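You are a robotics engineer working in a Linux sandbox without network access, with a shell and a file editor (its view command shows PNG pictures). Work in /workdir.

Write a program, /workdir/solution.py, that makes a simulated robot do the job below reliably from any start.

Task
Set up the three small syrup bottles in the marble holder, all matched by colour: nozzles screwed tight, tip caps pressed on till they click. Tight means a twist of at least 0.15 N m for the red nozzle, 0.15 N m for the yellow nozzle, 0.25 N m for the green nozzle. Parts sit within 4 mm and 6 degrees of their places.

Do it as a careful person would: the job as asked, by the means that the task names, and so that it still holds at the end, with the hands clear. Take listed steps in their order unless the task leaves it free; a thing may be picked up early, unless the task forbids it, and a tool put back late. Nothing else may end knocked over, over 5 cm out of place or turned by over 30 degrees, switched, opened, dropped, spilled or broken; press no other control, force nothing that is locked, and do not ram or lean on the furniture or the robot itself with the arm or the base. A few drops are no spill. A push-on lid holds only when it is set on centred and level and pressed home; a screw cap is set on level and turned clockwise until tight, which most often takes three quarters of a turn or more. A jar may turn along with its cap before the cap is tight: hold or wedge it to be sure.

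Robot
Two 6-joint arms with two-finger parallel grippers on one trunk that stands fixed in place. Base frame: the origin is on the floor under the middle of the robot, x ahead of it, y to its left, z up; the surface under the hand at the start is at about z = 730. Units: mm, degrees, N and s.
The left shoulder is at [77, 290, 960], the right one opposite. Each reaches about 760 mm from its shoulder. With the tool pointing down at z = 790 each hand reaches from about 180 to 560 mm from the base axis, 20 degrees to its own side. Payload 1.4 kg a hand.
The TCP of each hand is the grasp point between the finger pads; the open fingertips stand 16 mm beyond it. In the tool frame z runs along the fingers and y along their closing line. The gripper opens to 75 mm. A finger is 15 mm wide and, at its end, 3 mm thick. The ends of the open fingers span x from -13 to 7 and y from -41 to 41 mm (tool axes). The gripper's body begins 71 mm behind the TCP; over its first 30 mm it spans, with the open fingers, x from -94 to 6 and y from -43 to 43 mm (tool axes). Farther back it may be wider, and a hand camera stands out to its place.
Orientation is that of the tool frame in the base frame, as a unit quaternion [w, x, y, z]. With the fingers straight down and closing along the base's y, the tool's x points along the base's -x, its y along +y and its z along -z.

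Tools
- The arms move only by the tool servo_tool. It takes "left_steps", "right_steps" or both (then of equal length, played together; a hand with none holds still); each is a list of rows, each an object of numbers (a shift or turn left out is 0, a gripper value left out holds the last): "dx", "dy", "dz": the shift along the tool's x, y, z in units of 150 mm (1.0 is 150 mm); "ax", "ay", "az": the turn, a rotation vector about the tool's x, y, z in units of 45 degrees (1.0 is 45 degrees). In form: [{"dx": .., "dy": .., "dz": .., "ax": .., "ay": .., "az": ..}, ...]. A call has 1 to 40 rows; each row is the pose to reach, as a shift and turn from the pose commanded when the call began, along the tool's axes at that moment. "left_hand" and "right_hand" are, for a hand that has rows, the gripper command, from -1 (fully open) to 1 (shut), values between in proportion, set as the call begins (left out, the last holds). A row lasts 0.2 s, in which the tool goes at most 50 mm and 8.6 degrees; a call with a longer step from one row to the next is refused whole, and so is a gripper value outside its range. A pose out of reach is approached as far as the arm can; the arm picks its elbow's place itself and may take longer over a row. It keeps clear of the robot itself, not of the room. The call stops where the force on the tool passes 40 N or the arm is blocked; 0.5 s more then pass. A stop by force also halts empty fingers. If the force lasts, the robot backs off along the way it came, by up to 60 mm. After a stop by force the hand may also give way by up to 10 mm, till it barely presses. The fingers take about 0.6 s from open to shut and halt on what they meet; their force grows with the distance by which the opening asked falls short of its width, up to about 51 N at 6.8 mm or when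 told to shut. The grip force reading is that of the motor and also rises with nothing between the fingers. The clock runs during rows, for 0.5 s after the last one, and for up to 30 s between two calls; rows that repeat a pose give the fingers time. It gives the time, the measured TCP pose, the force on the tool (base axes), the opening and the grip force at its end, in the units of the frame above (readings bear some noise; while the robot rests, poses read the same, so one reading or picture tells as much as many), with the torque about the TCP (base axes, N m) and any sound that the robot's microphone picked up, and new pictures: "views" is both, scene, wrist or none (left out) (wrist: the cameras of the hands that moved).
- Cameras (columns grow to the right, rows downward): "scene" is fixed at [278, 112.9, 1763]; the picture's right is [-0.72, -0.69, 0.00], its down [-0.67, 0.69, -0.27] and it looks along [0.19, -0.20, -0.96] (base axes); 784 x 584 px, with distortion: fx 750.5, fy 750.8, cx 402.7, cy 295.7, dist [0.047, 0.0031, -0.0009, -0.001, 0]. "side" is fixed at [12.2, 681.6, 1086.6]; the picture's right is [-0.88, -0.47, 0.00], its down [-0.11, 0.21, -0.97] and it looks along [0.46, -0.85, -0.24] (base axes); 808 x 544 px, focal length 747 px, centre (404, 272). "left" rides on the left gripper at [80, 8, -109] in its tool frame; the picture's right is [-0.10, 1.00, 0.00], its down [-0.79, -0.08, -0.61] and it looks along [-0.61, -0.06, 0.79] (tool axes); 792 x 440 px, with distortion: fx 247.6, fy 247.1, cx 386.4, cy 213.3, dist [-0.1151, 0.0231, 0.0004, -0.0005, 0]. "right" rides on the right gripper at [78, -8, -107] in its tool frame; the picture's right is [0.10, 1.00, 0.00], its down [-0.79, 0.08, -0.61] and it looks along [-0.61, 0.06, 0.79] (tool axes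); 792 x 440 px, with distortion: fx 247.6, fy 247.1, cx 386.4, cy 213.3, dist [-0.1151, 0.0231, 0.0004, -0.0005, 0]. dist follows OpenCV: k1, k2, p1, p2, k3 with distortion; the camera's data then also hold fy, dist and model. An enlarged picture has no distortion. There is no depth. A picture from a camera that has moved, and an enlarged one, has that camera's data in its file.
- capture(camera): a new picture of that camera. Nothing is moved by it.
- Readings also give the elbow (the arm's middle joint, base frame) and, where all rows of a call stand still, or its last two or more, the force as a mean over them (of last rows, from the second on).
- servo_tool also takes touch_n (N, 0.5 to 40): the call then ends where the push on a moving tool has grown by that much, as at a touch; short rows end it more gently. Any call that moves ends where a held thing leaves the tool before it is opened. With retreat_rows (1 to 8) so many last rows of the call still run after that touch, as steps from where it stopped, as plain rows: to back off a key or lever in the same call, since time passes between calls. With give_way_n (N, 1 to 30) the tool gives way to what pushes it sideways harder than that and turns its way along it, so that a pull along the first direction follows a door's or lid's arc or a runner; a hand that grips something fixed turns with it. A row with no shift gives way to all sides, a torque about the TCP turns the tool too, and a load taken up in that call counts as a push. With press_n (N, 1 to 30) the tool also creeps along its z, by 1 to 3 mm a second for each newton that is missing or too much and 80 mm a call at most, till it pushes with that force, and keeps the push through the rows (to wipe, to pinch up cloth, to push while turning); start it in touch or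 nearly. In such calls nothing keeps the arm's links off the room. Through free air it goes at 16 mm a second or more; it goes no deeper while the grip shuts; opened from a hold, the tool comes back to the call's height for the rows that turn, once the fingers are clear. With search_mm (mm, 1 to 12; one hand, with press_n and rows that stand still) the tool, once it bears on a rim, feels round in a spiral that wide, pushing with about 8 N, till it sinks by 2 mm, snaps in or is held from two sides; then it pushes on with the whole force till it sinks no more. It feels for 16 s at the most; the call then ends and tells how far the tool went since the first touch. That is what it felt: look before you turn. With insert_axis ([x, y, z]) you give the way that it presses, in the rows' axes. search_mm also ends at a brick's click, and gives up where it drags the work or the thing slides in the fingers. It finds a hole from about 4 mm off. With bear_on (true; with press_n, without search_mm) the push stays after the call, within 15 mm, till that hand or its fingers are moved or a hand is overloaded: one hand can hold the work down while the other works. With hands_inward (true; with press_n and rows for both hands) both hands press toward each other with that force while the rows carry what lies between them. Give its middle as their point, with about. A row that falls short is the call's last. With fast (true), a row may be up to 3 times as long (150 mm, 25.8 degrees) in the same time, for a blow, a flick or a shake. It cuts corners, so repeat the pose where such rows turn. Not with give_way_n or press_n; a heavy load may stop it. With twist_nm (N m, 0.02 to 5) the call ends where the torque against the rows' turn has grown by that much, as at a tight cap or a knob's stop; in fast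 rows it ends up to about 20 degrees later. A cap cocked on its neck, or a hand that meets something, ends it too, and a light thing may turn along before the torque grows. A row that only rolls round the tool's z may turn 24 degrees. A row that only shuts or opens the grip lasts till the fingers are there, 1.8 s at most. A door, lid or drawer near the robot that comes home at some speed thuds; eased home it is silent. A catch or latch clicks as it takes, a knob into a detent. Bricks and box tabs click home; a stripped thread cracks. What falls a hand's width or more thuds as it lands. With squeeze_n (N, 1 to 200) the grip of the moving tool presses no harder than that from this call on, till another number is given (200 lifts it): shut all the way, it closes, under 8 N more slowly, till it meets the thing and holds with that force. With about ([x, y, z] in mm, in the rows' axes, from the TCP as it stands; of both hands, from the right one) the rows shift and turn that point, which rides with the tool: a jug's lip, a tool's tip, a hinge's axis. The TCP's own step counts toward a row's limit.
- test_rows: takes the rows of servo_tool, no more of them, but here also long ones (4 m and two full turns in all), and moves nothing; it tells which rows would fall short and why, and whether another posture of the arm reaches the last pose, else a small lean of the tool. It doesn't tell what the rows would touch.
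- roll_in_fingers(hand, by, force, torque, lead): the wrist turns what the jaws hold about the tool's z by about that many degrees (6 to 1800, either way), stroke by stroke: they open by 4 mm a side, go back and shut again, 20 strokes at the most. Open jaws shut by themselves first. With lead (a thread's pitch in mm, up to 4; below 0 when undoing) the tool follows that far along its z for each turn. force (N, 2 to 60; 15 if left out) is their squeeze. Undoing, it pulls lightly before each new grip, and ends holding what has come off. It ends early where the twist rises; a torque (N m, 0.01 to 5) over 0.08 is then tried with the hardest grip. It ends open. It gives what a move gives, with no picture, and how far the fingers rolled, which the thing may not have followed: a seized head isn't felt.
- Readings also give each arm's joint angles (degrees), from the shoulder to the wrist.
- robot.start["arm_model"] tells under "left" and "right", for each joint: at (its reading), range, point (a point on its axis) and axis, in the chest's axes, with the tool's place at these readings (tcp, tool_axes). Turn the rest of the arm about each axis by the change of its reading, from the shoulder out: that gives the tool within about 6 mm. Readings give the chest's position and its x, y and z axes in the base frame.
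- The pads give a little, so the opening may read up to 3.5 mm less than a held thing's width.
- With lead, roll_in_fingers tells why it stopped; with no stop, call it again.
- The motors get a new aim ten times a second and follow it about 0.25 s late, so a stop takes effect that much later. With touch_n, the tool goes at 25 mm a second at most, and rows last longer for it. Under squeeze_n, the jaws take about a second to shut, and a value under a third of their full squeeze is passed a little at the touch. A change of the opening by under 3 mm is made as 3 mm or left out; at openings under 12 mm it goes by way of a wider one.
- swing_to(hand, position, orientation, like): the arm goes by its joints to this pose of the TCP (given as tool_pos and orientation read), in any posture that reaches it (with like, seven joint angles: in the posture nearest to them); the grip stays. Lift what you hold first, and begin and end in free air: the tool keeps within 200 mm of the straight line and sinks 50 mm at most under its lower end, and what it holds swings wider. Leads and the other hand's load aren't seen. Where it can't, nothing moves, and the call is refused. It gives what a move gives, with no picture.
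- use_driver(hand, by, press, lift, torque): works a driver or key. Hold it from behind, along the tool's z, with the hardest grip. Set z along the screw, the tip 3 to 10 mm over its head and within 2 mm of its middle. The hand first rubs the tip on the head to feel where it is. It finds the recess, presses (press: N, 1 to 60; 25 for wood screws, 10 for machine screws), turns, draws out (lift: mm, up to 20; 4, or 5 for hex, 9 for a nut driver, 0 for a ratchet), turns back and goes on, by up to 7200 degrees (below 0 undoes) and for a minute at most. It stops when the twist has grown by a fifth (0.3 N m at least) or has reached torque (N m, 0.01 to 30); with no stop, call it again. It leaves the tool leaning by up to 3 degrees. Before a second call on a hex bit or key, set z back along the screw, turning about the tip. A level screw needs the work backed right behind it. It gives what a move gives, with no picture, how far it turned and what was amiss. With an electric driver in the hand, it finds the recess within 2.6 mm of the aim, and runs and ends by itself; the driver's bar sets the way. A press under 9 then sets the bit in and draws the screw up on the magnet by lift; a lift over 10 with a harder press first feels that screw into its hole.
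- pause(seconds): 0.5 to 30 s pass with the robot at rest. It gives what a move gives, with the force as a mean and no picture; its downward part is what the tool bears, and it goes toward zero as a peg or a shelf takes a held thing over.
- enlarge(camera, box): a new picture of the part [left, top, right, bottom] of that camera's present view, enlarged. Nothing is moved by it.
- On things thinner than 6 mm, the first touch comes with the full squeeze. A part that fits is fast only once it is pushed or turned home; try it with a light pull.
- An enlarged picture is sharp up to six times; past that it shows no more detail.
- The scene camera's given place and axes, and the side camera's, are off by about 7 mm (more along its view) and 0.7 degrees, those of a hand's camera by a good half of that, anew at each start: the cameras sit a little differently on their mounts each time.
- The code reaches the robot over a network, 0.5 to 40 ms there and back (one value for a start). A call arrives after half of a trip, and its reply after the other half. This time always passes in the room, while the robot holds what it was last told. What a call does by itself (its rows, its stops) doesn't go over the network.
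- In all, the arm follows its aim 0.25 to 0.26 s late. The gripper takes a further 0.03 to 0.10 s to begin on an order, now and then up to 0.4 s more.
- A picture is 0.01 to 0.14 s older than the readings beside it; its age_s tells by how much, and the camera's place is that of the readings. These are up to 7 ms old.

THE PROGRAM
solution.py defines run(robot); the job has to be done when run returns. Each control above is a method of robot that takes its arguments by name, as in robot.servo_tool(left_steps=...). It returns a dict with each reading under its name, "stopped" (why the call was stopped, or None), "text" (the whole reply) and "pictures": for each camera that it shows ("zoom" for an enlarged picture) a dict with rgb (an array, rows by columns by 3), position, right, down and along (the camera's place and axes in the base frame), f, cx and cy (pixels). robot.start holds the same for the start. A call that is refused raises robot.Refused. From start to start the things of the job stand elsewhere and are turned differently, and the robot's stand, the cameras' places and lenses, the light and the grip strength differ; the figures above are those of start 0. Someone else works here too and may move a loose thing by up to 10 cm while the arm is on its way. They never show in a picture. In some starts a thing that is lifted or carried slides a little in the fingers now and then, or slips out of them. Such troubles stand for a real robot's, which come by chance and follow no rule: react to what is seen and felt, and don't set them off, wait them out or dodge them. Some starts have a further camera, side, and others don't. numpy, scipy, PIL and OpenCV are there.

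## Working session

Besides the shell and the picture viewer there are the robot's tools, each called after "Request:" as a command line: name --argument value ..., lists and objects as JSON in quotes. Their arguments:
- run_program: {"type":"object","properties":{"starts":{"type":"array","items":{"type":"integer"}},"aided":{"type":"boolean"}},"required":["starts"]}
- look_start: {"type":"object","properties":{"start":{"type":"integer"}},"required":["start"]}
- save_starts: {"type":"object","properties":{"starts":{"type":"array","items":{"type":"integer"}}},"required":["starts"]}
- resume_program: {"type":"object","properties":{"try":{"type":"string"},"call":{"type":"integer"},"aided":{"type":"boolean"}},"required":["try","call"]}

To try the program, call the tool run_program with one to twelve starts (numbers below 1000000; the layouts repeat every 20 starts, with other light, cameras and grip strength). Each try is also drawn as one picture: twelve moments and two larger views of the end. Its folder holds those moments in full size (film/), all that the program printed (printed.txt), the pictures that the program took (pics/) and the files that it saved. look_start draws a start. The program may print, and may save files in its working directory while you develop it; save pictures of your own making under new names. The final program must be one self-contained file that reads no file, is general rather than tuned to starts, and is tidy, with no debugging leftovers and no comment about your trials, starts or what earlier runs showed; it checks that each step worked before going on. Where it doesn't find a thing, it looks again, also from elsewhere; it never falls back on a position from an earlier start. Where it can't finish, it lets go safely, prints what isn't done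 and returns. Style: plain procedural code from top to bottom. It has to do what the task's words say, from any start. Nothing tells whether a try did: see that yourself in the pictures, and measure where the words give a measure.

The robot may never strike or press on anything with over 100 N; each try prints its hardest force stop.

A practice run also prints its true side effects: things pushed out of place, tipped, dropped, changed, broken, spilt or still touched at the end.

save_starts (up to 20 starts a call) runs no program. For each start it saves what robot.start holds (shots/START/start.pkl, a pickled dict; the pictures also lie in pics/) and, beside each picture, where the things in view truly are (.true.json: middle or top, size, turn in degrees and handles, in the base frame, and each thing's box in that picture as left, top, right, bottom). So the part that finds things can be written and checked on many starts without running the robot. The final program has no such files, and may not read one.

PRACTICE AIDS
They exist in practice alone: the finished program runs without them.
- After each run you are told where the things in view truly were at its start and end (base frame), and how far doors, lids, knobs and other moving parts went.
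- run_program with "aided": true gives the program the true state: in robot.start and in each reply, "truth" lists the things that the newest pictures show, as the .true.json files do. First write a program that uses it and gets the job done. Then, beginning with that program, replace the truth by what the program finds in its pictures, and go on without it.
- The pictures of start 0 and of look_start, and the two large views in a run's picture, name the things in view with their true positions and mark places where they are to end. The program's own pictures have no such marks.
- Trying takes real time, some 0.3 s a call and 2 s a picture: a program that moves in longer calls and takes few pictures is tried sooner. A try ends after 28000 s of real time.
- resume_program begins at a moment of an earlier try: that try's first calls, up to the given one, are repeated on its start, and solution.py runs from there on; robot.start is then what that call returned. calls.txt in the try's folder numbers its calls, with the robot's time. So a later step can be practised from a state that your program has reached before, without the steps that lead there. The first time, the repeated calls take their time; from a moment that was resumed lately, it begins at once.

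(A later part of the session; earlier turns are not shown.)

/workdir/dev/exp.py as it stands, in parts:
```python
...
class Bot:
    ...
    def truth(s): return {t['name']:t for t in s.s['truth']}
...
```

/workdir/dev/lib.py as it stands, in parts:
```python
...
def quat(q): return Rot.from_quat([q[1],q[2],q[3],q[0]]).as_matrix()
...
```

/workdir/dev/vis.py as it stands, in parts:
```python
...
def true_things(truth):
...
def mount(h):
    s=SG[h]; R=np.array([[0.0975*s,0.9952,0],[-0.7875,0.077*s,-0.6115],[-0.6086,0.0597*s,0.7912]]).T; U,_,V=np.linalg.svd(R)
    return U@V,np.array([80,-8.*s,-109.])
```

```bash
mkdir -p /workdir/src; cd /workdir/src; cat > a_kin.py <<'E'
"""Set up the syrup set: nozzles screwed on, tip caps clicked on, bottles in their wells.

The hands lie several degrees from where they are read, so both arms are first calibrated
from their own pictures of the parts. Each bottle is then stood on a free spot, gets its
nozzle and its tip cap there, and goes into the well that bears its colour.
Units are mm and radians; a pose is a 4x4 matrix in the base frame.
"""
from itertools import product
from types import SimpleNamespace as Record

import cv2
import numpy as np

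DEG = np.pi / 180
TABLE = 730.0
EX, EY, UP = np.eye(3)
HANDS = ("left", "right")
SIDE = {"left": -1, "right": 1}
COLOURS = ("red", "yellow", "green")

world = Record()


class Trouble(Exception):
    """A step that did not work out; the text says what is wrong."""


# ---------------------------------------------------------------- poses

def turn(vector):
    return cv2.Rodrigues(np.asarray(vector, float))[0]


def turn_vector(R):
    v = np.array([R[2, 1] - R[1, 2], R[0, 2] - R[2, 0], R[1, 0] - R[0, 1]]) / 2
    sine, cosine = np.linalg.norm(v), (np.trace(R) - 1) / 2
    if cosine < -0.99:
        return cv2.Rodrigues(np.ascontiguousarray(R))[0].ravel()
    return v * np.arctan2(sine, cosine) / max(sine, 1e-12)


def pose(R=np.eye(3), p=(0, 0, 0)):
    T = np.eye(4)
    T[:3, :3], T[:3, 3] = R, p
    return T


def spin(vector):
    return pose(turn(vector))


def shift(x, y, z):
    return pose(p=(x, y, z))


def inverse(T):
    return pose(T[:3, :3].T, -T[:3, :3].T @ T[:3, 3])


def apply(T, points):
    return np.asarray(points) @ T[:3, :3].T + T[:3, 3]


def nudged(T, step):
    """T shifted by step[:3] and turned about its own origin by step[3:]."""
    return pose(turn(step[3:]) @ T[:3, :3], T[:3, 3] + step[:3])


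def step_between(A, B):
    return np.r_[B[:3, 3] - A[:3, 3], turn_vector(B[:3, :3] @ A[:3, :3].T)]


def length(v):
    return float(np.linalg.norm(v))


# ---------------------------------------------------------------- arms

UPPER_ARM, FOREARM, FOREARM_RISE, WRIST = 264.0, 245.0, 60.0, 74.0
WRIST_TO_TCP = np.array([44.0, 0.0, 166.3])
LIMITS = DEG * np.array([[-100, 100], [-60, 118], [24, 165], [-88, 88], [15, 165], [-118, 118]])
SAG = 0.006 * DEG
# An arm's calibration: joint offsets, shift and lean of its foot, shift and turn of its camera.
CALIBRATION_SD = np.r_[DEG * np.array([0.6, 0.6, 0.6, 3.5, 2.5, 3.5]), 12, 8, 5,
                       DEG * np.array([0.3, 1.0, 0.2]), 5, 3, 6, DEG * np.full(3, 0.4)]


def foot(hand):
    return np.array([60.0, -300.0 * SIDE[hand], 960.1])


def links(hand, q):
    """The TCP's pose and the places of elbow and wrist joints at joint angles q."""
    s, fore = SIDE[hand], q[1] + q[2]
    out = np.array([np.cos(q[0]), s * np.sin(q[0]), 0])
    along = [out * np.sin(a) + UP * np.cos(a) for a in (q[1], fore, fore - np.pi / 2, fore + q[3])]
    elbow = foot(hand) + 20 * out + UPPER_ARM * along[0]
    pitch = elbow + FOREARM * along[1] + FOREARM_RISE * along[2]
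    wrist = pitch + WRIST * along[3]
    R = (turn(UP * s * q[0]) @ turn(EY * (fore + q[3]))
         @ turn(EX * s * (q[4] - np.pi / 2)) @ turn(UP * s * q[5]))
    return pose(R, wrist + R @ WRIST_TO_TCP), elbow, pitch, wrist


def solve_arm(hand, T):
    """Joint angles that give the pose T; the elbow is left straight where it is too far."""
    s = SIDE[hand]
    w = T[:3, 3] - T[:3, :3] @ WRIST_TO_TCP - foot(hand)
    heading = np.arctan2(w[1], w[0])
    M = turn(-UP * heading) @ T[:3, :3]
    pitch = np.arctan2(M[0, 2], M[2, 2]) % (2 * np.pi)
    u, v = np.hypot(w[0], w[1]) - 20 - WRIST * np.sin(pitch), w[2] - WRIST * np.cos(pitch)
    lower = np.hypot(FOREARM, FOREARM_RISE)
    cosine = (u * u + v * v - UPPER_ARM ** 2 - lower ** 2) / (2 * UPPER_ARM * lower)
    bend = np.arccos(min(max(cosine, -1), 1))
    shoulder = np.arctan2(u, v) - np.arctan2(lower * np.sin(bend), UPPER_ARM + lower * np.cos(bend))
    elbow = bend + np.arctan2(FOREARM_RISE, FOREARM)
    return np.array([s * heading, shoulder, elbow, pitch - shoulder - elbow,
                     np.pi / 2 - s * np.arcsin(min(max(M[1, 2], -1), 1)),
                     s * np.arctan2(M[1, 0], M[1, 1])])


def joint_errors(hand, q, calibration):
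    """What the joints truly stand beyond their readings: offsets, and the hand's sag."""
    pitch, roll, yaw = q[1] + q[2] + q[3], q[4] - np.pi / 2, 56.0
    sag = [0, 0, 0, np.sin(pitch) * (WRIST + yaw * np.cos(roll)), np.cos(pitch) * yaw * np.sin(roll), 0]
    return calibration[:6] + SAG * np.array(sag)


def foot_error(hand, calibration):
    return nudged(shift(*foot(hand)), calibration[6:12]) @ shift(*-foot(hand))


def true_tool(hand, q, calibration=None):
    c = world.calibration[hand] if calibration is None else calibration
    return foot_error(hand, c) @ links(hand, q + joint_errors(hand, q, c))[0]


def true_mount(hand, calibration=None):
    c = world.calibration[hand] if calibration is None else calibration
    return nudged(world.mount[hand], c[12:])


def joints_for(hand, T):
    """The joint readings at which the tool truly stands at T."""
    c = world.calibration[hand]
    q = solve_arm(hand, inverse(foot_error(hand, c)) @ T)
    return q - joint_errors(hand, q - c[:6], c)


def joint_room(hand, q):
    """How far the nearest joint is from its limit, by reading and in truth."""
    both = np.array([q, q + world.calibration[hand][:6]])
    return min((both - LIMITS[:, 0]).min(), (LIMITS[:, 1] - both).min())


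E
cat > b_vis.py <<'E'
# ---------------------------------------------------------------- shapes

# Convex pieces of the round parts as (radius, height) profiles; a cap's hole is at its low end.
PROFILES = {
    "nozzle": [[(19.7, 0), (19.7, 14.2), (18.6, 15.3)], [(8.3, 15.3), (7.0, 25.6)],
               [(3.3, 25.6), (2.2, 38.6)]],
    "cap": [[(7.0, -10), (7.0, 9.6), (6.6, 10)]],
    "bottle": [[(23.5, 0), (23.5, 96), (16.0, 107)], [(16.0, 107), (16.0, 120)]],
}
LABEL = [(23.65, 34.8), (23.65, 65.0)]
SYRUP = [(23.5, 0), (23.5, 65.0)]
HOLDER_HALF, HOLDER_HEIGHT, HOLDER_RIM = (115.0, 38.0), 36.0, 34.0
WELL_RADIUS, WELLS = 24.3, {"red": -74.0, "yellow": 0.0, "green": 74.0}
# Straight stretches of a finger's outline, as (x, distance out from the pad, z), and their outer side.
FINGER_LINES = [((7, 2.7, 11.5), (7, 6.2, -8), (0, 1, 0)), ((7, 9.5, -19), (7, 16, -34), (0, 1, 0)),
                ((4, 0, 15), (-3, 0, 15), (0, 0, 1)), ((-7, 0, 12.8), (-16, 0, 2.5), (-1, 0, 1)),
                ((-21, 0, -5), (-30, 0, -19), (-1, 0, 1))]
# Convex pieces of a finger, as (x, thickness, z).
FINGER_PIECES = [[(7, 2.5, 15.5), (-5, 2.5, 15.5), (7, 7, -12), (-27, 7, -12)],
                 [(7, 7, -12), (-27, 7, -12), (7, 23, -48), (-60, 20, -38), (7, 25, -70),
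                  (-60, 25, -70)],
                 [(-60, 20, -38), (-94, 23, -52), (-94, 23, -62), (-60, 25, -70)]]
ANGLES = np.arange(48) * np.pi / 24


def circle(radius, z, angles):
    """Points of a level circle, their tangents and their outward directions."""
    c, s = np.cos(angles), np.sin(angles)
    return np.c_[radius * c, radius * s, z + 0 * c], np.c_[-s, c, 0 * c], np.c_[c, s, 0 * c]


def segment(a, b, outward, spacing):
    a, b = np.array(a, float), np.array(b, float)
    n = int(length(b - a) / spacing)
    return (a + (b - a) * (np.arange(n)[:, None] + 0.5) / max(n, 1),
            np.tile((b - a) / length(b - a), (n, 1)), np.tile(outward, (n, 1)))


def joined(parts):
    return [np.vstack(column) for column in zip(*parts)]


def revolved(profile):
    return np.vstack([circle(r, z, ANGLES[::2])[0] for r, z in profile])


def box(xs, ys, zs):
    return np.array(list(product(xs, ys, zs)), float)


def solids(kind):
    """The corners of each convex piece of a part."""
    if kind == "holder":
        x, y = HOLDER_HALF
        return [box((-x, x), (-y, y), (0, HOLDER_HEIGHT))]
    return [revolved(profile) for profile in PROFILES[kind]]


def finger_solids(gap):
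    pieces = [np.array([(x, s * (gap / 2 + k * w), z) for x, w, z in piece for k in (0, 1)])
              for s in (-1, 1) for piece in FINGER_PIECES]
    return pieces + [box((-94, 7), (-45, 45), (-57, -90))]


def flat(points):
    """Points in a camera's frame, projected onto its plane at unit distance."""
    return points[..., :2] / np.maximum(points[..., 2:], 1.0)


def within(corners, xy, margin=0.0):
    hull = cv2.convexHull(np.float32(corners))[:, 0].astype(float)
    edge = np.roll(hull, -1, 0) - hull
    normal = np.c_[edge[:, 1], -edge[:, 0]] / (np.hypot(*edge.T)[:, None] + 1e-12)
    return (xy @ normal.T - (hull * normal).sum(1)).max(-1) < margin


def silhouette(profile, eye, band=False):
    """The outline of a round piece seen from eye; of a band, that of its outer face."""
    distance, heading = np.hypot(eye[0], eye[1]), np.arctan2(eye[1], eye[0])
    corners = np.array([(0, profile[0][1])] + profile + [(0, profile[-1][1])], float)
    run = np.diff(corners, axis=0)
    normal = np.c_[run[:, 1], -run[:, 0]] / np.hypot(*run.T)[:, None]
    facing = (normal[:, :1] * (distance * np.cos(ANGLES) - corners[:-1, :1])
              + normal[:, 1:] * (eye[2] - corners[:-1, 1:]) > 0)
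    parts = []
    for k in range(1, len(corners) - 1):
        keep = facing[1] if band else facing[k - 1] != facing[k]
        keep = keep & (np.arange(len(ANGLES)) % max(1, int(10 / corners[k, 0])) == 0)
        points, tangents, out = circle(*corners[k], ANGLES[keep] + heading)
        mean = normal[k - 1] + normal[k]
        parts.append((points, tangents, UP * mean[1] + out * mean[0] * (not band)))
    for k in range(1, len(corners) - 2):
        cosine = (corners[k, 0] - normal[k, 1] * (eye[2] - corners[k, 1]) / normal[k, 0]) / distance
        for sign in (-1, 1) if abs(cosine) < 1 else ():
            out = turn(UP * (heading + sign * np.arccos(cosine))) @ EX
            ends = [r * out + z * UP for r, z in corners[k:k + 2]]
            parts.append(segment(*ends, normal[k, 0] * out + normal[k, 1] * UP, 2.0))
    return joined(parts)


def contour(thing, seen_as):
    """Points, tangents and outward directions of the edges that a thing shows to a camera."""
    eye = inverse(seen_as)[:3, 3]
    if thing.kind == "fingers":
        half = EY * thing.gap / 2
        return joined([segment((a + half) * m, (b + half) * m, out * m, 1.0) for a, b, out in FINGER_LINES
                       for m in np.array([[1, 1, 1], [1, -1, 1]])])
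    if thing.kind == "holder":
        x, y = HOLDER_HALF
        parts = [segment((8 - x, s * y, HOLDER_RIM), (x - 8, s * y, HOLDER_RIM), s * EY, 8) for s in (-1, 1)]
        parts += [segment((s * x, 8 - y, HOLDER_RIM), (s * x, y - 8, HOLDER_RIM), s * EX, 6) for s in (-1, 1)]
        points, tangents, out = circle(WELL_RADIUS, HOLDER_RIM, ANGLES[::2])
        return joined(parts + [(points + EX * at, tangents, -out) for at in WELLS.values()])
    if thing.kind == "bottle":
        return silhouette(LABEL, eye, band=True)
    parts = []
    for profile in PROFILES[thing.kind]:
        part = silhouette(profile, eye)
        keep = np.ones(len(part[0]), bool)
        for other in PROFILES[thing.kind]:
            if other is not profile:
                keep &= ~within(flat(apply(seen_as, revolved(other))), flat(apply(seen_as, part[0])),
                                0.8 / length(eye))
        parts.append([column[keep] for column in part])
    return joined(parts)


# ---------------------------------------------------------------- pictures

HUES = {"red": (1, 0), "green": (-1, 0), "yellow": (0, -1)}
EDGE_INSET = 0.2
RESTING_SD = np.array([40, 40, 0.3, 0.002, 0.002, 1.0])
HAND_SD = np.r_[np.full(3, 0.7), np.full(3, 0.12 * DEG)]
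FIXED_CAMERA_SD = np.r_[7, 7, 10, np.full(3, 0.7 * DEG)]


def given_pose(picture):
    u, _, v = np.linalg.svd(np.array([picture["right"], picture["down"], picture["along"]]).T)
    return pose(u @ v, picture["position"])


def make_look(camera, picture):
    """A picture with its lens and with all that is needed to tell where it was taken from."""
    look = Record(camera=camera, given=given_pose(picture), slack=np.zeros(6),
                  f=np.array([picture["f"], picture.get("fy", picture["f"])]),
                  centre=np.array([picture["cx"], picture["cy"]]) - 0.5,
                  distortion=picture.get("dist", np.zeros(5)), gap=None,
                  rgb=cv2.GaussianBlur(picture["rgb"].astype(np.float32), (0, 0), 0.7))
    if camera in HANDS:
        look.q = solve_arm(camera, look.given @ inverse(world.mount[camera]))
        look.gap = world.now[camera + "_finger_gap"]
    if camera not in world.wood:
        patch = box(np.arange(330, 600, 6), np.arange(-220, 220, 6), [TABLE])
        pixels, inside = locate(look, patch)
        world.wood[camera] = np.median(sample(look.rgb, pixels[inside]), 0)
    look.rgb /= world.wood[camera]
    return look


def tool_of(look):
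    return nudged(true_tool(look.camera, look.q), look.slack)


def eye_of(look):
    if look.camera in HANDS:
        return tool_of(look) @ true_mount(look.camera)
    return nudged(look.given, world.calibration[look.camera])


def to_pixels(look, xy):
    k1, k2, p1, p2, k3 = look.distortion
    x, y = xy[..., 0], xy[..., 1]
    r2 = x * x + y * y
    gain = 1 + r2 * (k1 + r2 * (k2 + r2 * k3))
    return look.centre + look.f * np.stack([x * gain + 2 * p1 * x * y + p2 * (r2 + 2 * x * x),
                                            y * gain + p1 * (r2 + 2 * y * y) + 2 * p2 * x * y], -1)


def in_frame(look, pixels):
    return ((pixels > 0) & (pixels < np.array(look.rgb.shape[1::-1]) - 1)).all(-1)


def locate(look, points):
    """The pixels of points in the base frame, and which of them lie in the picture."""
    seen = apply(inverse(eye_of(look)), points)
    pixels = to_pixels(look, flat(seen))
    return pixels, in_frame(look, pixels) & (seen[..., 2] > 20)


def ground_point(look, pixels, z):
    """Where the rays through these pixels meet the level z."""
    pixels = np.asarray(pixels, float)
    xy = (pixels - look.centre) / look.f
    for _ in range(12):
        xy = xy + (pixels - to_pixels(look, xy)) / look.f
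    eye = eye_of(look)
    rays = np.c_[xy, np.ones(len(xy))] @ eye[:3, :3].T
    return eye[:3, 3] + rays * (z - eye[2, 3]) / np.minimum(rays[:, 2:], -1e-3)


def sample(image, pixels):
    grid = np.clip(pixels, -1e4, 1e4).astype(np.float32)
    if grid.size == 0:
        return np.zeros(grid.shape[:-1] + image.shape[2:], np.float32)
    if grid.ndim == 2:
        return sample(image, grid[None])[0]
    return cv2.remap(image, grid, None, cv2.INTER_LINEAR, borderMode=cv2.BORDER_REPLICATE)


def chroma(rgb):
    """How much redder and how much bluer than the table's wood, whatever the brightness."""
    logs = np.log(rgb + 0.07)
    return np.stack([logs[..., 0] - logs[..., 1], logs[..., 2] - logs[..., 1]], -1)


def is_coloured(rgb, colour):
    red, blue = np.moveaxis(chroma(rgb), -1, 0)
    if colour == "red":
        return (red > 0.25) & (blue > -0.3)
    if colour == "green":
        return (red < -0.36) & (blue < -0.35 * red)
    return (blue < -0.24) & (abs(red) < 0.12 - 0.3 * blue)


def likeness(rgb, thing):
    """A measure that falls where a line across a thing's edge leaves the thing."""
    if thing.kind == "fingers":
        return -0.5 * np.log(rgb[..., :2].mean(-1) + 0.07)
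    if thing.kind == "holder":
        return np.log(rgb[..., 2] + 0.07)
    strength = np.tanh(chroma(rgb) @ HUES[thing.colour] / 1.2)
    return strength - (thing.kind == "bottle") * 0.3 * np.log(rgb.mean(-1) + 0.07) * (strength > 0.15)


def new_thing(kind, colour, at, hand=None, sd=RESTING_SD):
    """A part; its pose is in the base frame, or in the tool frame of the hand that holds it."""
    return Record(kind=kind, colour=colour, at=at, hand=hand, sd=sd, fit=0.0)


def name_of(thing):
    return thing.kind if thing.colour is None else f"{thing.colour} {thing.kind}"


def place_of(thing, looks=()):
    """A thing's pose in the base frame."""
    if thing.hand is None:
        return thing.at
    own = [look for look in looks if look.camera == thing.hand]
    return (tool_of(own[0]) if own else tool(thing.hand)) @ thing.at


def blockers(look, thing, looks):
    """The corners, in a camera's frame, of the pieces that may hide a thing from it."""
    to_camera, pieces = inverse(eye_of(look)), []
    if thing.kind == "fingers":
        return pieces
    if look.camera in HANDS:
        pieces += [apply(inverse(true_mount(look.camera)), s) for s in finger_solids(look.gap)]
    if thing.hand and thing.hand != look.camera:
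        holder = to_camera @ place_of(thing, looks) @ inverse(thing.at)
        pieces += [apply(holder, s) for s in finger_solids(world.now[thing.hand + "_finger_gap"])]
    distance = length((to_camera @ place_of(thing, looks))[:3, 3])
    for other in world.things.values():
        seen_as = to_camera @ place_of(other, looks)
        if (other.kind, other.colour) != (thing.kind, thing.colour) and length(seen_as[:3, 3]) < distance:
            pieces += [apply(seen_as, s) for s in solids(other.kind)]
    return [piece for piece in pieces if piece[:, 2].min() > 5]


def is_hidden(pieces, xy, margin):
    hidden = np.zeros(len(xy), bool)
    for piece in pieces if len(xy) else ():
        corners = flat(piece)
        if (corners.min(0) - margin < xy.max(0)).all() and (corners.max(0) + margin > xy.min(0)).all():
            hidden |= within(corners, xy, margin)
    return hidden


def find_edges(look, thing, seen_as, reach, pieces):
    """Looks for a thing's edges up to reach (mm) to either side of where they are expected."""
    points, tangents, outward = contour(thing, seen_as)
    R, f = seen_as[:3, :3], look.f[0]
    seen = apply(seen_as, points)
    xy = flat(seen)
    along = flat(seen + 0.01 * tangents @ R.T) - xy
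    normal = np.c_[along[:, 1], -along[:, 0]] / (np.hypot(*along.T)[:, None] + 1e-15)
    normal *= np.sign(((flat(seen + 0.01 * outward @ R.T) - xy) * normal).sum(1))[:, None]
    scale = f / max(length(seen_as[:3, 3]), 60)
    span = max(reach * scale, 2.5)
    step = max(0.6, span / 14)
    width = max(2, round(max(2.0, 0.45 * scale) / step))
    half = int(span / step) + width + 1
    offsets = np.arange(-half, half + 1) * step / f
    pixels = to_pixels(look, xy[:, None] + offsets[:, None] * normal[:, None])
    shown = (seen[:, 2] > 25) & (np.hypot(*xy.T) < 1.9) & in_frame(look, pixels).all(1)
    shown &= ~is_hidden(pieces, xy, world.hiding_margin)
    points, xy, normal, rgb = points[shown], xy[shown], normal[shown], sample(look.rgb, pixels[shown])
    rows, spots = np.arange(len(xy)), np.arange(width + 1, 2 * half - width)
    sums = np.c_[np.zeros(len(xy)), np.cumsum(likeness(rgb, thing), 1)]
    inner = (sums[:, spots] - sums[:, spots - width]) / width
    drop = inner - (sums[:, spots + width + 1] - sums[:, spots + 1]) / width
    best = (drop * (1 - 0.4 * ((spots - half) * step / span) ** 2)).argmax(1)
    found = (drop[rows, best] > 0.07) & (best > 0) & (best < len(spots) - 1)
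    if thing.kind != "holder":
        found &= inner[rows, best] > 0.12
    across = rgb[rows[:, None], spots[best][:, None] + np.arange(-width - 1, width + 2)]
    contrast = across[:, :1] - across[:, -1:]
    share = ((across - across[:, -1:]) * contrast).sum(2) / ((contrast ** 2).sum(2) + 1e-9)
    edge = offsets[spots[best]] + ((np.clip(share, 0, 1).sum(1) - width - 1.5) * step + EDGE_INSET) / f
    return Record(points=points[found], normal=normal[found], shown=len(xy), scale=scale,
                  level=((xy * normal).sum(1) + edge)[found])


def adjust(looks, things, reaches, calibrate=False):
    """Fits the things' poses and the cameras' places to the edges in the pictures.

    Each thing's fit becomes the share of its edges in view that lie where they should.
    """
    cameras = sorted({look.camera for look in looks}) if calibrate else []
    starts = [thing.at for thing in things]
    priors = [CALIBRATION_SD if camera in HANDS else FIXED_CAMERA_SD for camera in cameras]
    priors += [HAND_SD] * len(looks) + [thing.sd for thing in things]
    sd, cuts = np.concatenate(priors), np.cumsum([len(prior) for prior in priors])[:-1]
    x = np.concatenate([world.calibration[camera] for camera in cameras]
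                       + [look.slack for look in looks] + [np.zeros(6)] * len(things))

    def poses(values):
        parts = np.split(values.copy(), cuts)
        world.calibration.update(zip(cameras, parts))
        for look, slack in zip(looks, parts[len(cameras):]):
            look.slack = slack
        for thing, start, step in zip(things, starts, parts[len(cameras) + len(looks):]):
            thing.at = nudged(start, step)
        return [eye_of(look) for look in looks] + [place_of(thing, looks) for thing in things]

    base = [inverse(T) for T in poses(x)]
    slopes = np.array([[step_between(np.eye(4), T @ back) / tiny
                        for T, back in zip(poses(x + tiny * unit), base)]
                       for tiny, unit in zip(sd * 1e-4, np.eye(len(x)))]).transpose(1, 2, 0)
    for reach in reaches:
        bodies, pairs = poses(x), []
        for (i, look), (j, thing) in product(enumerate(looks), enumerate(things, len(looks))):
            if thing.kind != "fingers" or thing.hand == look.camera and thing.gap == look.gap:
                edges = find_edges(look, thing, inverse(bodies[i]) @ bodies[j], reach,
                                   blockers(look, thing, looks))
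                pairs.append((i, j, edges))
        for _ in range(3):
            bodies = poses(x)
            weight, pull = np.diag(sd ** -2), -x / sd ** 2
            for i, j, edges in pairs:
                points = apply(bodies[j], edges.points)
                seen = apply(inverse(bodies[i]), points)
                edges.miss = ((flat(seen) * edges.normal).sum(1) - edges.level) * looks[i].f[0]
                slope = np.c_[edges.normal, -(edges.normal * flat(seen)).sum(1)] / seen[:, 2:]
                slope = looks[i].f[0] * slope @ bodies[i][:3, :3].T
                jacobian, chain = np.c_[slope, np.cross(points, slope)], slopes[j] - slopes[i]
                spread = max(0.35, reach * edges.scale / 6)
                trust = 0.3 * min(1, edges.scale) / (spread ** 2 + edges.miss ** 2)
                weight += chain.T @ (jacobian.T * trust @ jacobian) @ chain
                pull -= chain.T @ (jacobian.T @ (trust * edges.miss))
            x = x + np.linalg.solve(weight, pull)
    poses(x)
    for j, thing in enumerate(things, len(looks)):
        own = [edges for _, k, edges in pairs if k == j]
        thing.hits = sum((abs(e.miss) < 0.55 + 0.25 * e.scale).sum() for e in own)
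        thing.fit = thing.hits / max(sum(e.shown for e in own), 20)
        thing.edges = own


# ---------------------------------------------------------------- finding the parts

def on_bench(p):
    return 150 < p[0] < 800 and abs(p[1]) < 560


def cover(look, thing):
    """How much of a thing's outline is filled with its colour, less the colour around it."""
    seen_as = inverse(eye_of(look)) @ thing.at
    body = apply(seen_as, revolved(SYRUP) if thing.kind == "bottle" else solids(thing.kind)[0])
    if body[:, 2].min() < 25:
        return None
    corners, rim = flat(body), 3 / length(seen_as[:3, 3])
    low, high = corners.min(0) - 3 * rim, corners.max(0) + 3 * rim
    xy = np.array(list(product(*np.linspace(low, high, 20).T)))
    pixels = to_pixels(look, xy)
    shown = in_frame(look, pixels) & (np.hypot(*xy.T) < 1.9)
    shown &= ~is_hidden(blockers(look, thing, ()), xy, world.hiding_margin)
    inside, around = within(corners, xy), ~within(corners, xy, rim)
    if (shown & inside).sum() < 0.6 * inside.sum() or not (shown & around).any():
        return None
    coloured = is_coloured(sample(look.rgb, pixels), thing.colour)
    return coloured[shown & inside].mean() - 2 * coloured[shown & around].mean()


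def lying(p, heading):
    return pose(turn(UP * heading) @ turn(EY * np.pi / 2), (p[0], p[1], TABLE + 7))


def blob_guesses(look, kind, colour):
    """A guess at a part's pose for each patch of its colour that has about its size."""
    mask = is_coloured(look.rgb, colour).astype(np.uint8)
    mask = cv2.morphologyEx(mask, cv2.MORPH_CLOSE, np.ones((3, 3), np.uint8))
    height, areas = {"bottle": (42, (250, 9000)), "nozzle": (10, (600, 3200)), "cap": (7, (70, 750))}[kind]
    guesses = []
    for outline in cv2.findContours(mask, cv2.RETR_EXTERNAL, cv2.CHAIN_APPROX_NONE)[0]:
        if len(outline) < 10:
            continue
        hull = ground_point(look, cv2.convexHull(outline)[:, 0], TABLE + height)
        moments = cv2.moments(np.float32(hull[:, :2]))
        if not areas[0] < moments["m00"] < areas[1]:
            continue
        x, y = moments["m10"] / moments["m00"], moments["m01"] / moments["m00"]
        if not on_bench((x, y)):
            continue
        if kind == "cap":
            guesses.append([shift(x, y, TABLE + 10)] + [lying((x, y), a) for a in ANGLES[:24:4]])
        else:
            guesses.append([shift(x, y, TABLE)])
    return guesses


def mean_cover(looks, thing):
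    covers = [c for c in (cover(look, thing) for look in looks) if c is not None]
    return sum(max(c, 0) for c in covers) / (len(covers) + 0.3)


def detect(looks, kind, colour, by_edges=True):
    """The part of this kind and colour that best explains the pictures, or None."""
    slack = [look.slack for look in looks]
    places = []
    for look in looks:
        for options in blob_guesses(look, kind, colour):
            if all(length(options[0][:2, 3] - known[0][:2, 3]) > 5 for _, known in places):
                places.append((mean_cover(looks, new_thing(kind, colour, options[0])), options))
    best, best_score = None, 0.25
    for score, options in sorted(places, key=lambda place: -place[0])[:4]:
        things = [new_thing(kind, colour, at) for at in options]
        for thing in sorted(things, key=lambda t: -mean_cover(looks, t))[:3]:
            if by_edges:
                adjust(looks, [thing], (8, 4, 2, 1.5) if kind != "cap" else (4, 2, 1.5))
                score = thing.fit * np.sqrt(mean_cover(looks, thing))
                for look, kept in zip(looks, slack):
                    look.slack = kept
            if score > best_score:
                best, best_score = thing, score
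                best.score = score
    return best


def detect_holder(looks):
    """The holder is the best match of a pale bar with three darker wells, seen from above."""
    cell = 4.0
    grid = np.stack(np.meshgrid(np.arange(200, 850, cell), np.arange(-400, 450, cell),
                                [TABLE + HOLDER_RIM], indexing="ij"), -1)[:, :, 0]
    total, count = np.zeros(grid.shape[:2]), np.full(grid.shape[:2], 0.01)
    for look in looks:
        pixels, inside = locate(look, grid)
        pale = np.log(sample(look.rgb, pixels)[..., 2] + 0.07)
        total, count = total + np.clip(pale, -0.1, 0.6) * inside, count + inside
    paleness, best = np.float32(total / count), (0, None)
    offsets = np.stack(np.meshgrid(*[np.arange(-34, 35) * cell] * 2, indexing="ij"), -1)
    for heading in np.arange(0, 180, 4) * DEG:
        local = offsets @ turn(UP * heading)[:2, :2]
        beyond = (abs(local) - HOLDER_HALF).max(-1)
        wells = np.min([np.hypot(local[..., 0] - x, local[..., 1]) for x in WELLS.values()], 0) < WELL_RADIUS
        top, around = (beyond < 0) & ~wells, (beyond > 2) & (beyond < 16)
        pattern = top / top.sum() - 0.5 * wells / wells.sum() - 0.5 * around / around.sum()
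        match = cv2.filter2D(paleness, -1, np.float32(pattern))
        x, y, _ = grid[np.unravel_index(match.argmax(), match.shape)]
        if match.max() > best[0]:
            best = match.max(), pose(turn(UP * heading), (x, y, TABLE))
    if best[1] is None:
        return None
    holder = new_thing("holder", None, best[1])
    adjust(looks, [holder], (8, 4, 2, 2))
    return holder if holder.fit > 0.35 else None


def label_evidence(looks, holder):
    """Above zero where the holder's colour labels are on the side that its pose puts them."""
    evidence = 0.0
    for look, sign, (colour, x) in product(looks, (1, -1), WELLS.items()):
        eye = apply(inverse(holder.at), eye_of(look)[:3, 3])
        spots = box(sign * (x + np.arange(-22, 23, 4)), [-sign * HOLDER_HALF[1]], (11, 15, 19, 23))
        slant = -sign * (eye[1] - spots[0, 1]) / length(eye - spots.mean(0))
        points = apply(holder.at, spots)
        pixels, shown = locate(look, points)
        shown &= ~is_hidden(blockers(look, holder, looks), flat(apply(inverse(eye_of(look)), points)), 0.02)
        if slant > 0.12 and shown.any():
            coloured = is_coloured(sample(look.rgb, pixels[shown]), colour)
            evidence += sign * slant * shown.mean() * (coloured.mean() - 0.2)
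    return evidence


def aim_camera(looks, things):
    """Finds the rough turn of a hand that puts the known things onto their colours."""
    hand, marks = looks[0].camera, []
    for look, thing in product(looks, things):
        if thing.kind != "holder":
            middle = apply(thing.at, UP * (42 if thing.kind == "bottle" else 10))
            mask = cv2.GaussianBlur(np.float32(is_coloured(look.rgb, thing.colour)), (0, 0), 4)
            marks.append((look, middle, mask - cv2.blur(mask, (91, 91))))
    trials = box(*[np.arange(-9, 10, 1.5) * DEG] * 3)
    scores = np.zeros(len(trials))
    for look, middle, mask in marks:
        T = tool_of(look)
        moved = middle + np.cross(middle - T[:3, 3], trials)
        scores += sample(mask, locate(look, moved)[0])
    best = trials[(scores - 20 * (trials ** 2).sum(1)).argmax()]
    for _ in range(2):
        rows, wanted = [], []
        for look in looks:
            T = true_tool(hand, look.q, np.zeros(len(CALIBRATION_SD)))
            now = true_tool(hand, look.q)
            wanted.append(step_between(now, nudged(T, np.r_[0, 0, 0, best])) / (8 * HAND_SD))
            rows.append(np.array([step_between(now, true_tool(hand, look.q, world.calibration[hand] + 0.01 * d))
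                                  for d in np.diag(CALIBRATION_SD)]).T / (0.08 * HAND_SD[:, None]))
        rows.append(np.eye(len(CALIBRATION_SD)))
        wanted.append(-world.calibration[hand] / CALIBRATION_SD)
        change = np.linalg.lstsq(np.vstack(rows), np.concatenate(wanted), rcond=None)[0]
        world.calibration[hand] = world.calibration[hand] + change * CALIBRATION_SD


def make_sense_of(scene, sights, finger_looks):
    """Calibrates both arms from the pictures, and finds all the parts in them."""
    world.things, world.hiding_margin = {}, 0.06
    seeds = [detect([scene], kind, colour, by_edges=False) for kind in ("nozzle", "bottle") for colour in COLOURS]
    seeds = [thing for thing in seeds + [detect_holder([scene])] if thing]
    for hand in HANDS:
        aim_camera([look for look in sights if look.camera == hand], seeds)
    adjust(sights + [scene], seeds, (14, 10, 6, 4, 2.5), calibrate=True)
    world.hiding_margin = 0.02
    for kinds in (("holder", "nozzle", "bottle"), ("cap",)):
        for kind in kinds:
            for colour in [None] if kind == "holder" else COLOURS:
                thing = detect_holder(sights) if kind == "holder" else detect(sights, kind, colour)
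                if thing:
                    world.things[kind, colour] = thing
        if "holder" in kinds:
            fingers = [new_thing("fingers", None, np.eye(4), look.camera, np.full(6, 1e-4)) for look in finger_looks]
            for thing, look in zip(fingers, finger_looks):
                thing.gap = look.gap
            adjust(sights + [scene] + finger_looks, list(world.things.values()) + fingers,
                   (4, 2.5, 1.5, 1.5), calibrate=True)


E
cat > ../dev/build.sh <<'E'
#!/bin/sh
cat /workdir/src/[a-z]_*.py > /workdir/dev/core.py
E
chmod +x ../dev/build.sh; ../dev/build.sh; cd ../dev; cat > t10.py <<'E'
import os; os.environ['OPENBLAS_NUM_THREADS']='1'
import core as C, lib, vis, pickle, time, sys
from core import *
for run in ('007_start0','007_start5','007_start10'):
    L=pickle.load(open(f'../runs/{run}/log.pkl','rb')); st=pickle.load(open(f'../runs/{run}/start.pkl','rb')); truth=vis.true_things(st['truth'])
    world.now=st; world.wood={}; world.calibration={'left':np.zeros(18),'right':np.zeros(18),'scene':np.zeros(6)}
    world.mount={h:inverse(pose(lib.quat(st[h+'_orientation']),st[h+'_tool_pos']))@given_pose(st['pictures'][h]) for h in HANDS}
    t0=time.time(); scene=make_look('scene',L[0]['pic']); S=[make_look(e['cam'],e['pic']) for e in L[1:6]+L[21:26]]
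    make_sense_of(scene,S,[])
    print(run,'%.1fs'%(time.time()-t0),'labels',label_evidence(S,world.things['holder',None]))
    for k,t in world.things.items():
        R,p=truth[(k[0],k[1] or 'white')]; ax=0 if k[0]=='holder' else 2
        print('  ',k,t.at[:3,3]-p,'ang %.1f'%np.degrees(np.arccos(np.clip(t.at[:3,ax]@R[:,ax],-1,1))),'fit %.2f'%t.fit,'score %.2f'%getattr(t,'score',0))
    for h in HANDS: c=world.calibration[h]; print(h,c[:6]/DEG,c[6:9],c[9:12]/DEG,c[12:15],c[15:]/DEG)
E
timeout 500 python3 t10.py
```

```text
007_start0 27.8s labels 1.8589305315433102
   ('holder', None) [ 3.58  0.98 -0.02] ang 0.3 fit 0.93 score 0.00
   ('nozzle', 'red') [ 3.45  1.64 -0.12] ang 0.0 fit 0.91 score 0.89
   ('nozzle', 'yellow') [3.   1.89 0.07] ang 0.0 fit 0.90 score 0.88
   ('nozzle', 'green') [ 3.76  1.12 -0.06] ang 0.0 fit 0.88 score 0.81
   ('bottle', 'red') [ 4.45  0.97 -0.03] ang 0.1 fit 0.56 score 0.50
   ('bottle', 'yellow') [3.94 1.13 0.09] ang 0.0 fit 0.67 score 0.55
   ('bottle', 'green') [ 4.16  1.32 -0.2 ] ang 0.1 fit 0.65 score 0.47
   ('cap', 'red') [ 2.84  1.67 -0.25] ang 179.9 fit 0.91 score 0.85
   ('cap', 'yellow') [ 3.75  1.27 -0.21] ang 179.4 fit 0.95 score 0.92
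   ('cap', 'green') [ 3.32  1.37 -0.21] ang 0.7 fit 0.95 score 0.76
left [-0.48  0.66  0.05  1.06 -2.96  0.55] [ 7.23  7.35 -6.45] [ 0.07 -1.18  0.05] [-0.95 -1.93  4.86] [0.1  0.02 0.07]
right [-0.21  0.28  0.15 -2.01 -0.55 -0.56] [-5.6  -0.29  3.07] [ 0.01 -0.56 -0.02] [ 5.94 -1.38 -6.27] [0.45 0.53 0.04]
007_start5 29.5s labels -3.8406948866293256
   ('holder', None) [-2.27 -1.12 -0.14] ang 179.9 fit 0.75 score 0.00
   ('nozzle', 'red') [ 0.19 -2.56  0.08] ang 0.0 fit 0.56 score 0.28
   ('nozzle', 'yellow') [-1.28 -2.04 -0.19] ang 0.0 fit 0.65 score 0.70
   ('nozzle', 'green') [-1.45 -2.18 -0.18] ang 0.0 fit 0.73 score 0.71
   ('bottle', 'red') [-3.15 -1.37  0.26] ang 0.0 fit 0.60 score 0.47
   ('bottle', 'green') [-1.93 -1.67 -0.14] ang 0.0 fit 0.59 score 0.37
   ('cap', 'red') [-1.64 -2.31 -0.3 ] ang 0.3 fit 0.96 score 0.90
   ('cap', 'yellow') [-3.11 -1.55 -0.21] ang 174.1 fit 0.84 score 0.80
   ('cap', 'green') [-3.25 -1.89 -0.13] ang 179.2 fit 0.75 score 0.57
left [ 0.18  0.4  -0.14 -0.33  1.42  0.75] [-3.96 -2.23 -1.78] [-0.14 -0.51 -0.02] [-3.06  3.15  4.63] [-0.47  0.03 -0.13]
right [-0.18  0.1   0.26 -0.44 -1.25 -5.91] [-3.17  0.31  0.88] [-0.14 -0.59 -0.02] [ 1.4  -0.07 -3.1 ] [ 0.25  0.23 -0.08]
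007_start10 30.0s labels -3.448875286108813
   ('holder', None) [8.61 2.6  0.03] ang 179.8 fit 0.93 score 0.00
   ('nozzle', 'red') [ 9.6   2.08 -0.02] ang 0.0 fit 0.83 score 0.66
   ('nozzle', 'yellow') [9.55 2.75 0.13] ang 0.0 fit 0.86 score 0.65
   ('nozzle', 'green') [9.29 2.46 0.  ] ang 0.0 fit 0.88 score 0.65
   ('bottle', 'red') [8.2  2.47 0.02] ang 0.0 fit 0.64 score 0.38
   ('bottle', 'yellow') [ 8.34  2.79 -0.1 ] ang 0.1 fit 0.62 score 0.38
   ('bottle', 'green') [8.88 2.52 0.11] ang 0.1 fit 0.73 score 0.40
   ('cap', 'red') [10.41  2.83 -0.38] ang 1.4 fit 0.85 score 0.81
   ('cap', 'yellow') [ 9.97  2.66 -0.18] ang 3.1 fit 0.80 score 0.77
   ('cap', 'green') [ 9.42  2.23 -0.2 ] ang 1.4 fit 0.92 score 0.70
left [ 0.22  0.76  0.03  2.06  2.2  -0.  ] [15.97 -2.41 -4.48] [-0.01 -0.94 -0.02] [ 1.31 -0.98 -6.63] [-0.42 -0.14  0.04]
right [ 0.26 -0.09 -0.45 -5.6  -0.34  2.69] [-17.67  -2.29   2.99] [-0.08 -0.05  0.03] [ 7.07 -1.59 -1.09] [ 0.19 -0.11  0.09]
```

```bash
cd /workdir; ls; ls dev src runs; wc -l src/* dev/*.py
```

```text
dev
pics
runs
shots
solution.py
src
start0
dev:
__pycache__
build.sh
cams.pkl
cams2.pkl
core.py
exp.py
lib.py
scenes0.png
scenes1.png
scenes2.png
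scenes3.png
scenes4.png
summ.py
t1.py
t10.py
t2.py
t3.py
t4.py
t5.py
t6.py
t7.py
t8.py
t9.py
v.png
v2.png
vis.py

runs:
002_start0
003_start0
004_start0
005_start0
007_start0
007_start10
007_start5

src:
a_kin.py
b_vis.py
  156 src/a_kin.py
  546 src/b_vis.py
  702 dev/core.py
   53 dev/exp.py
   72 dev/lib.py
   17 dev/summ.py
   18 dev/t1.py
   14 dev/t10.py
   21 dev/t2.py
    9 dev/t3.py
   37 dev/t4.py
   24 dev/t5.py
   45 dev/t6.py
   27 dev/t7.py
   34 dev/t8.py
   17 dev/t9.py
  107 dev/vis.py
 1899 total
```

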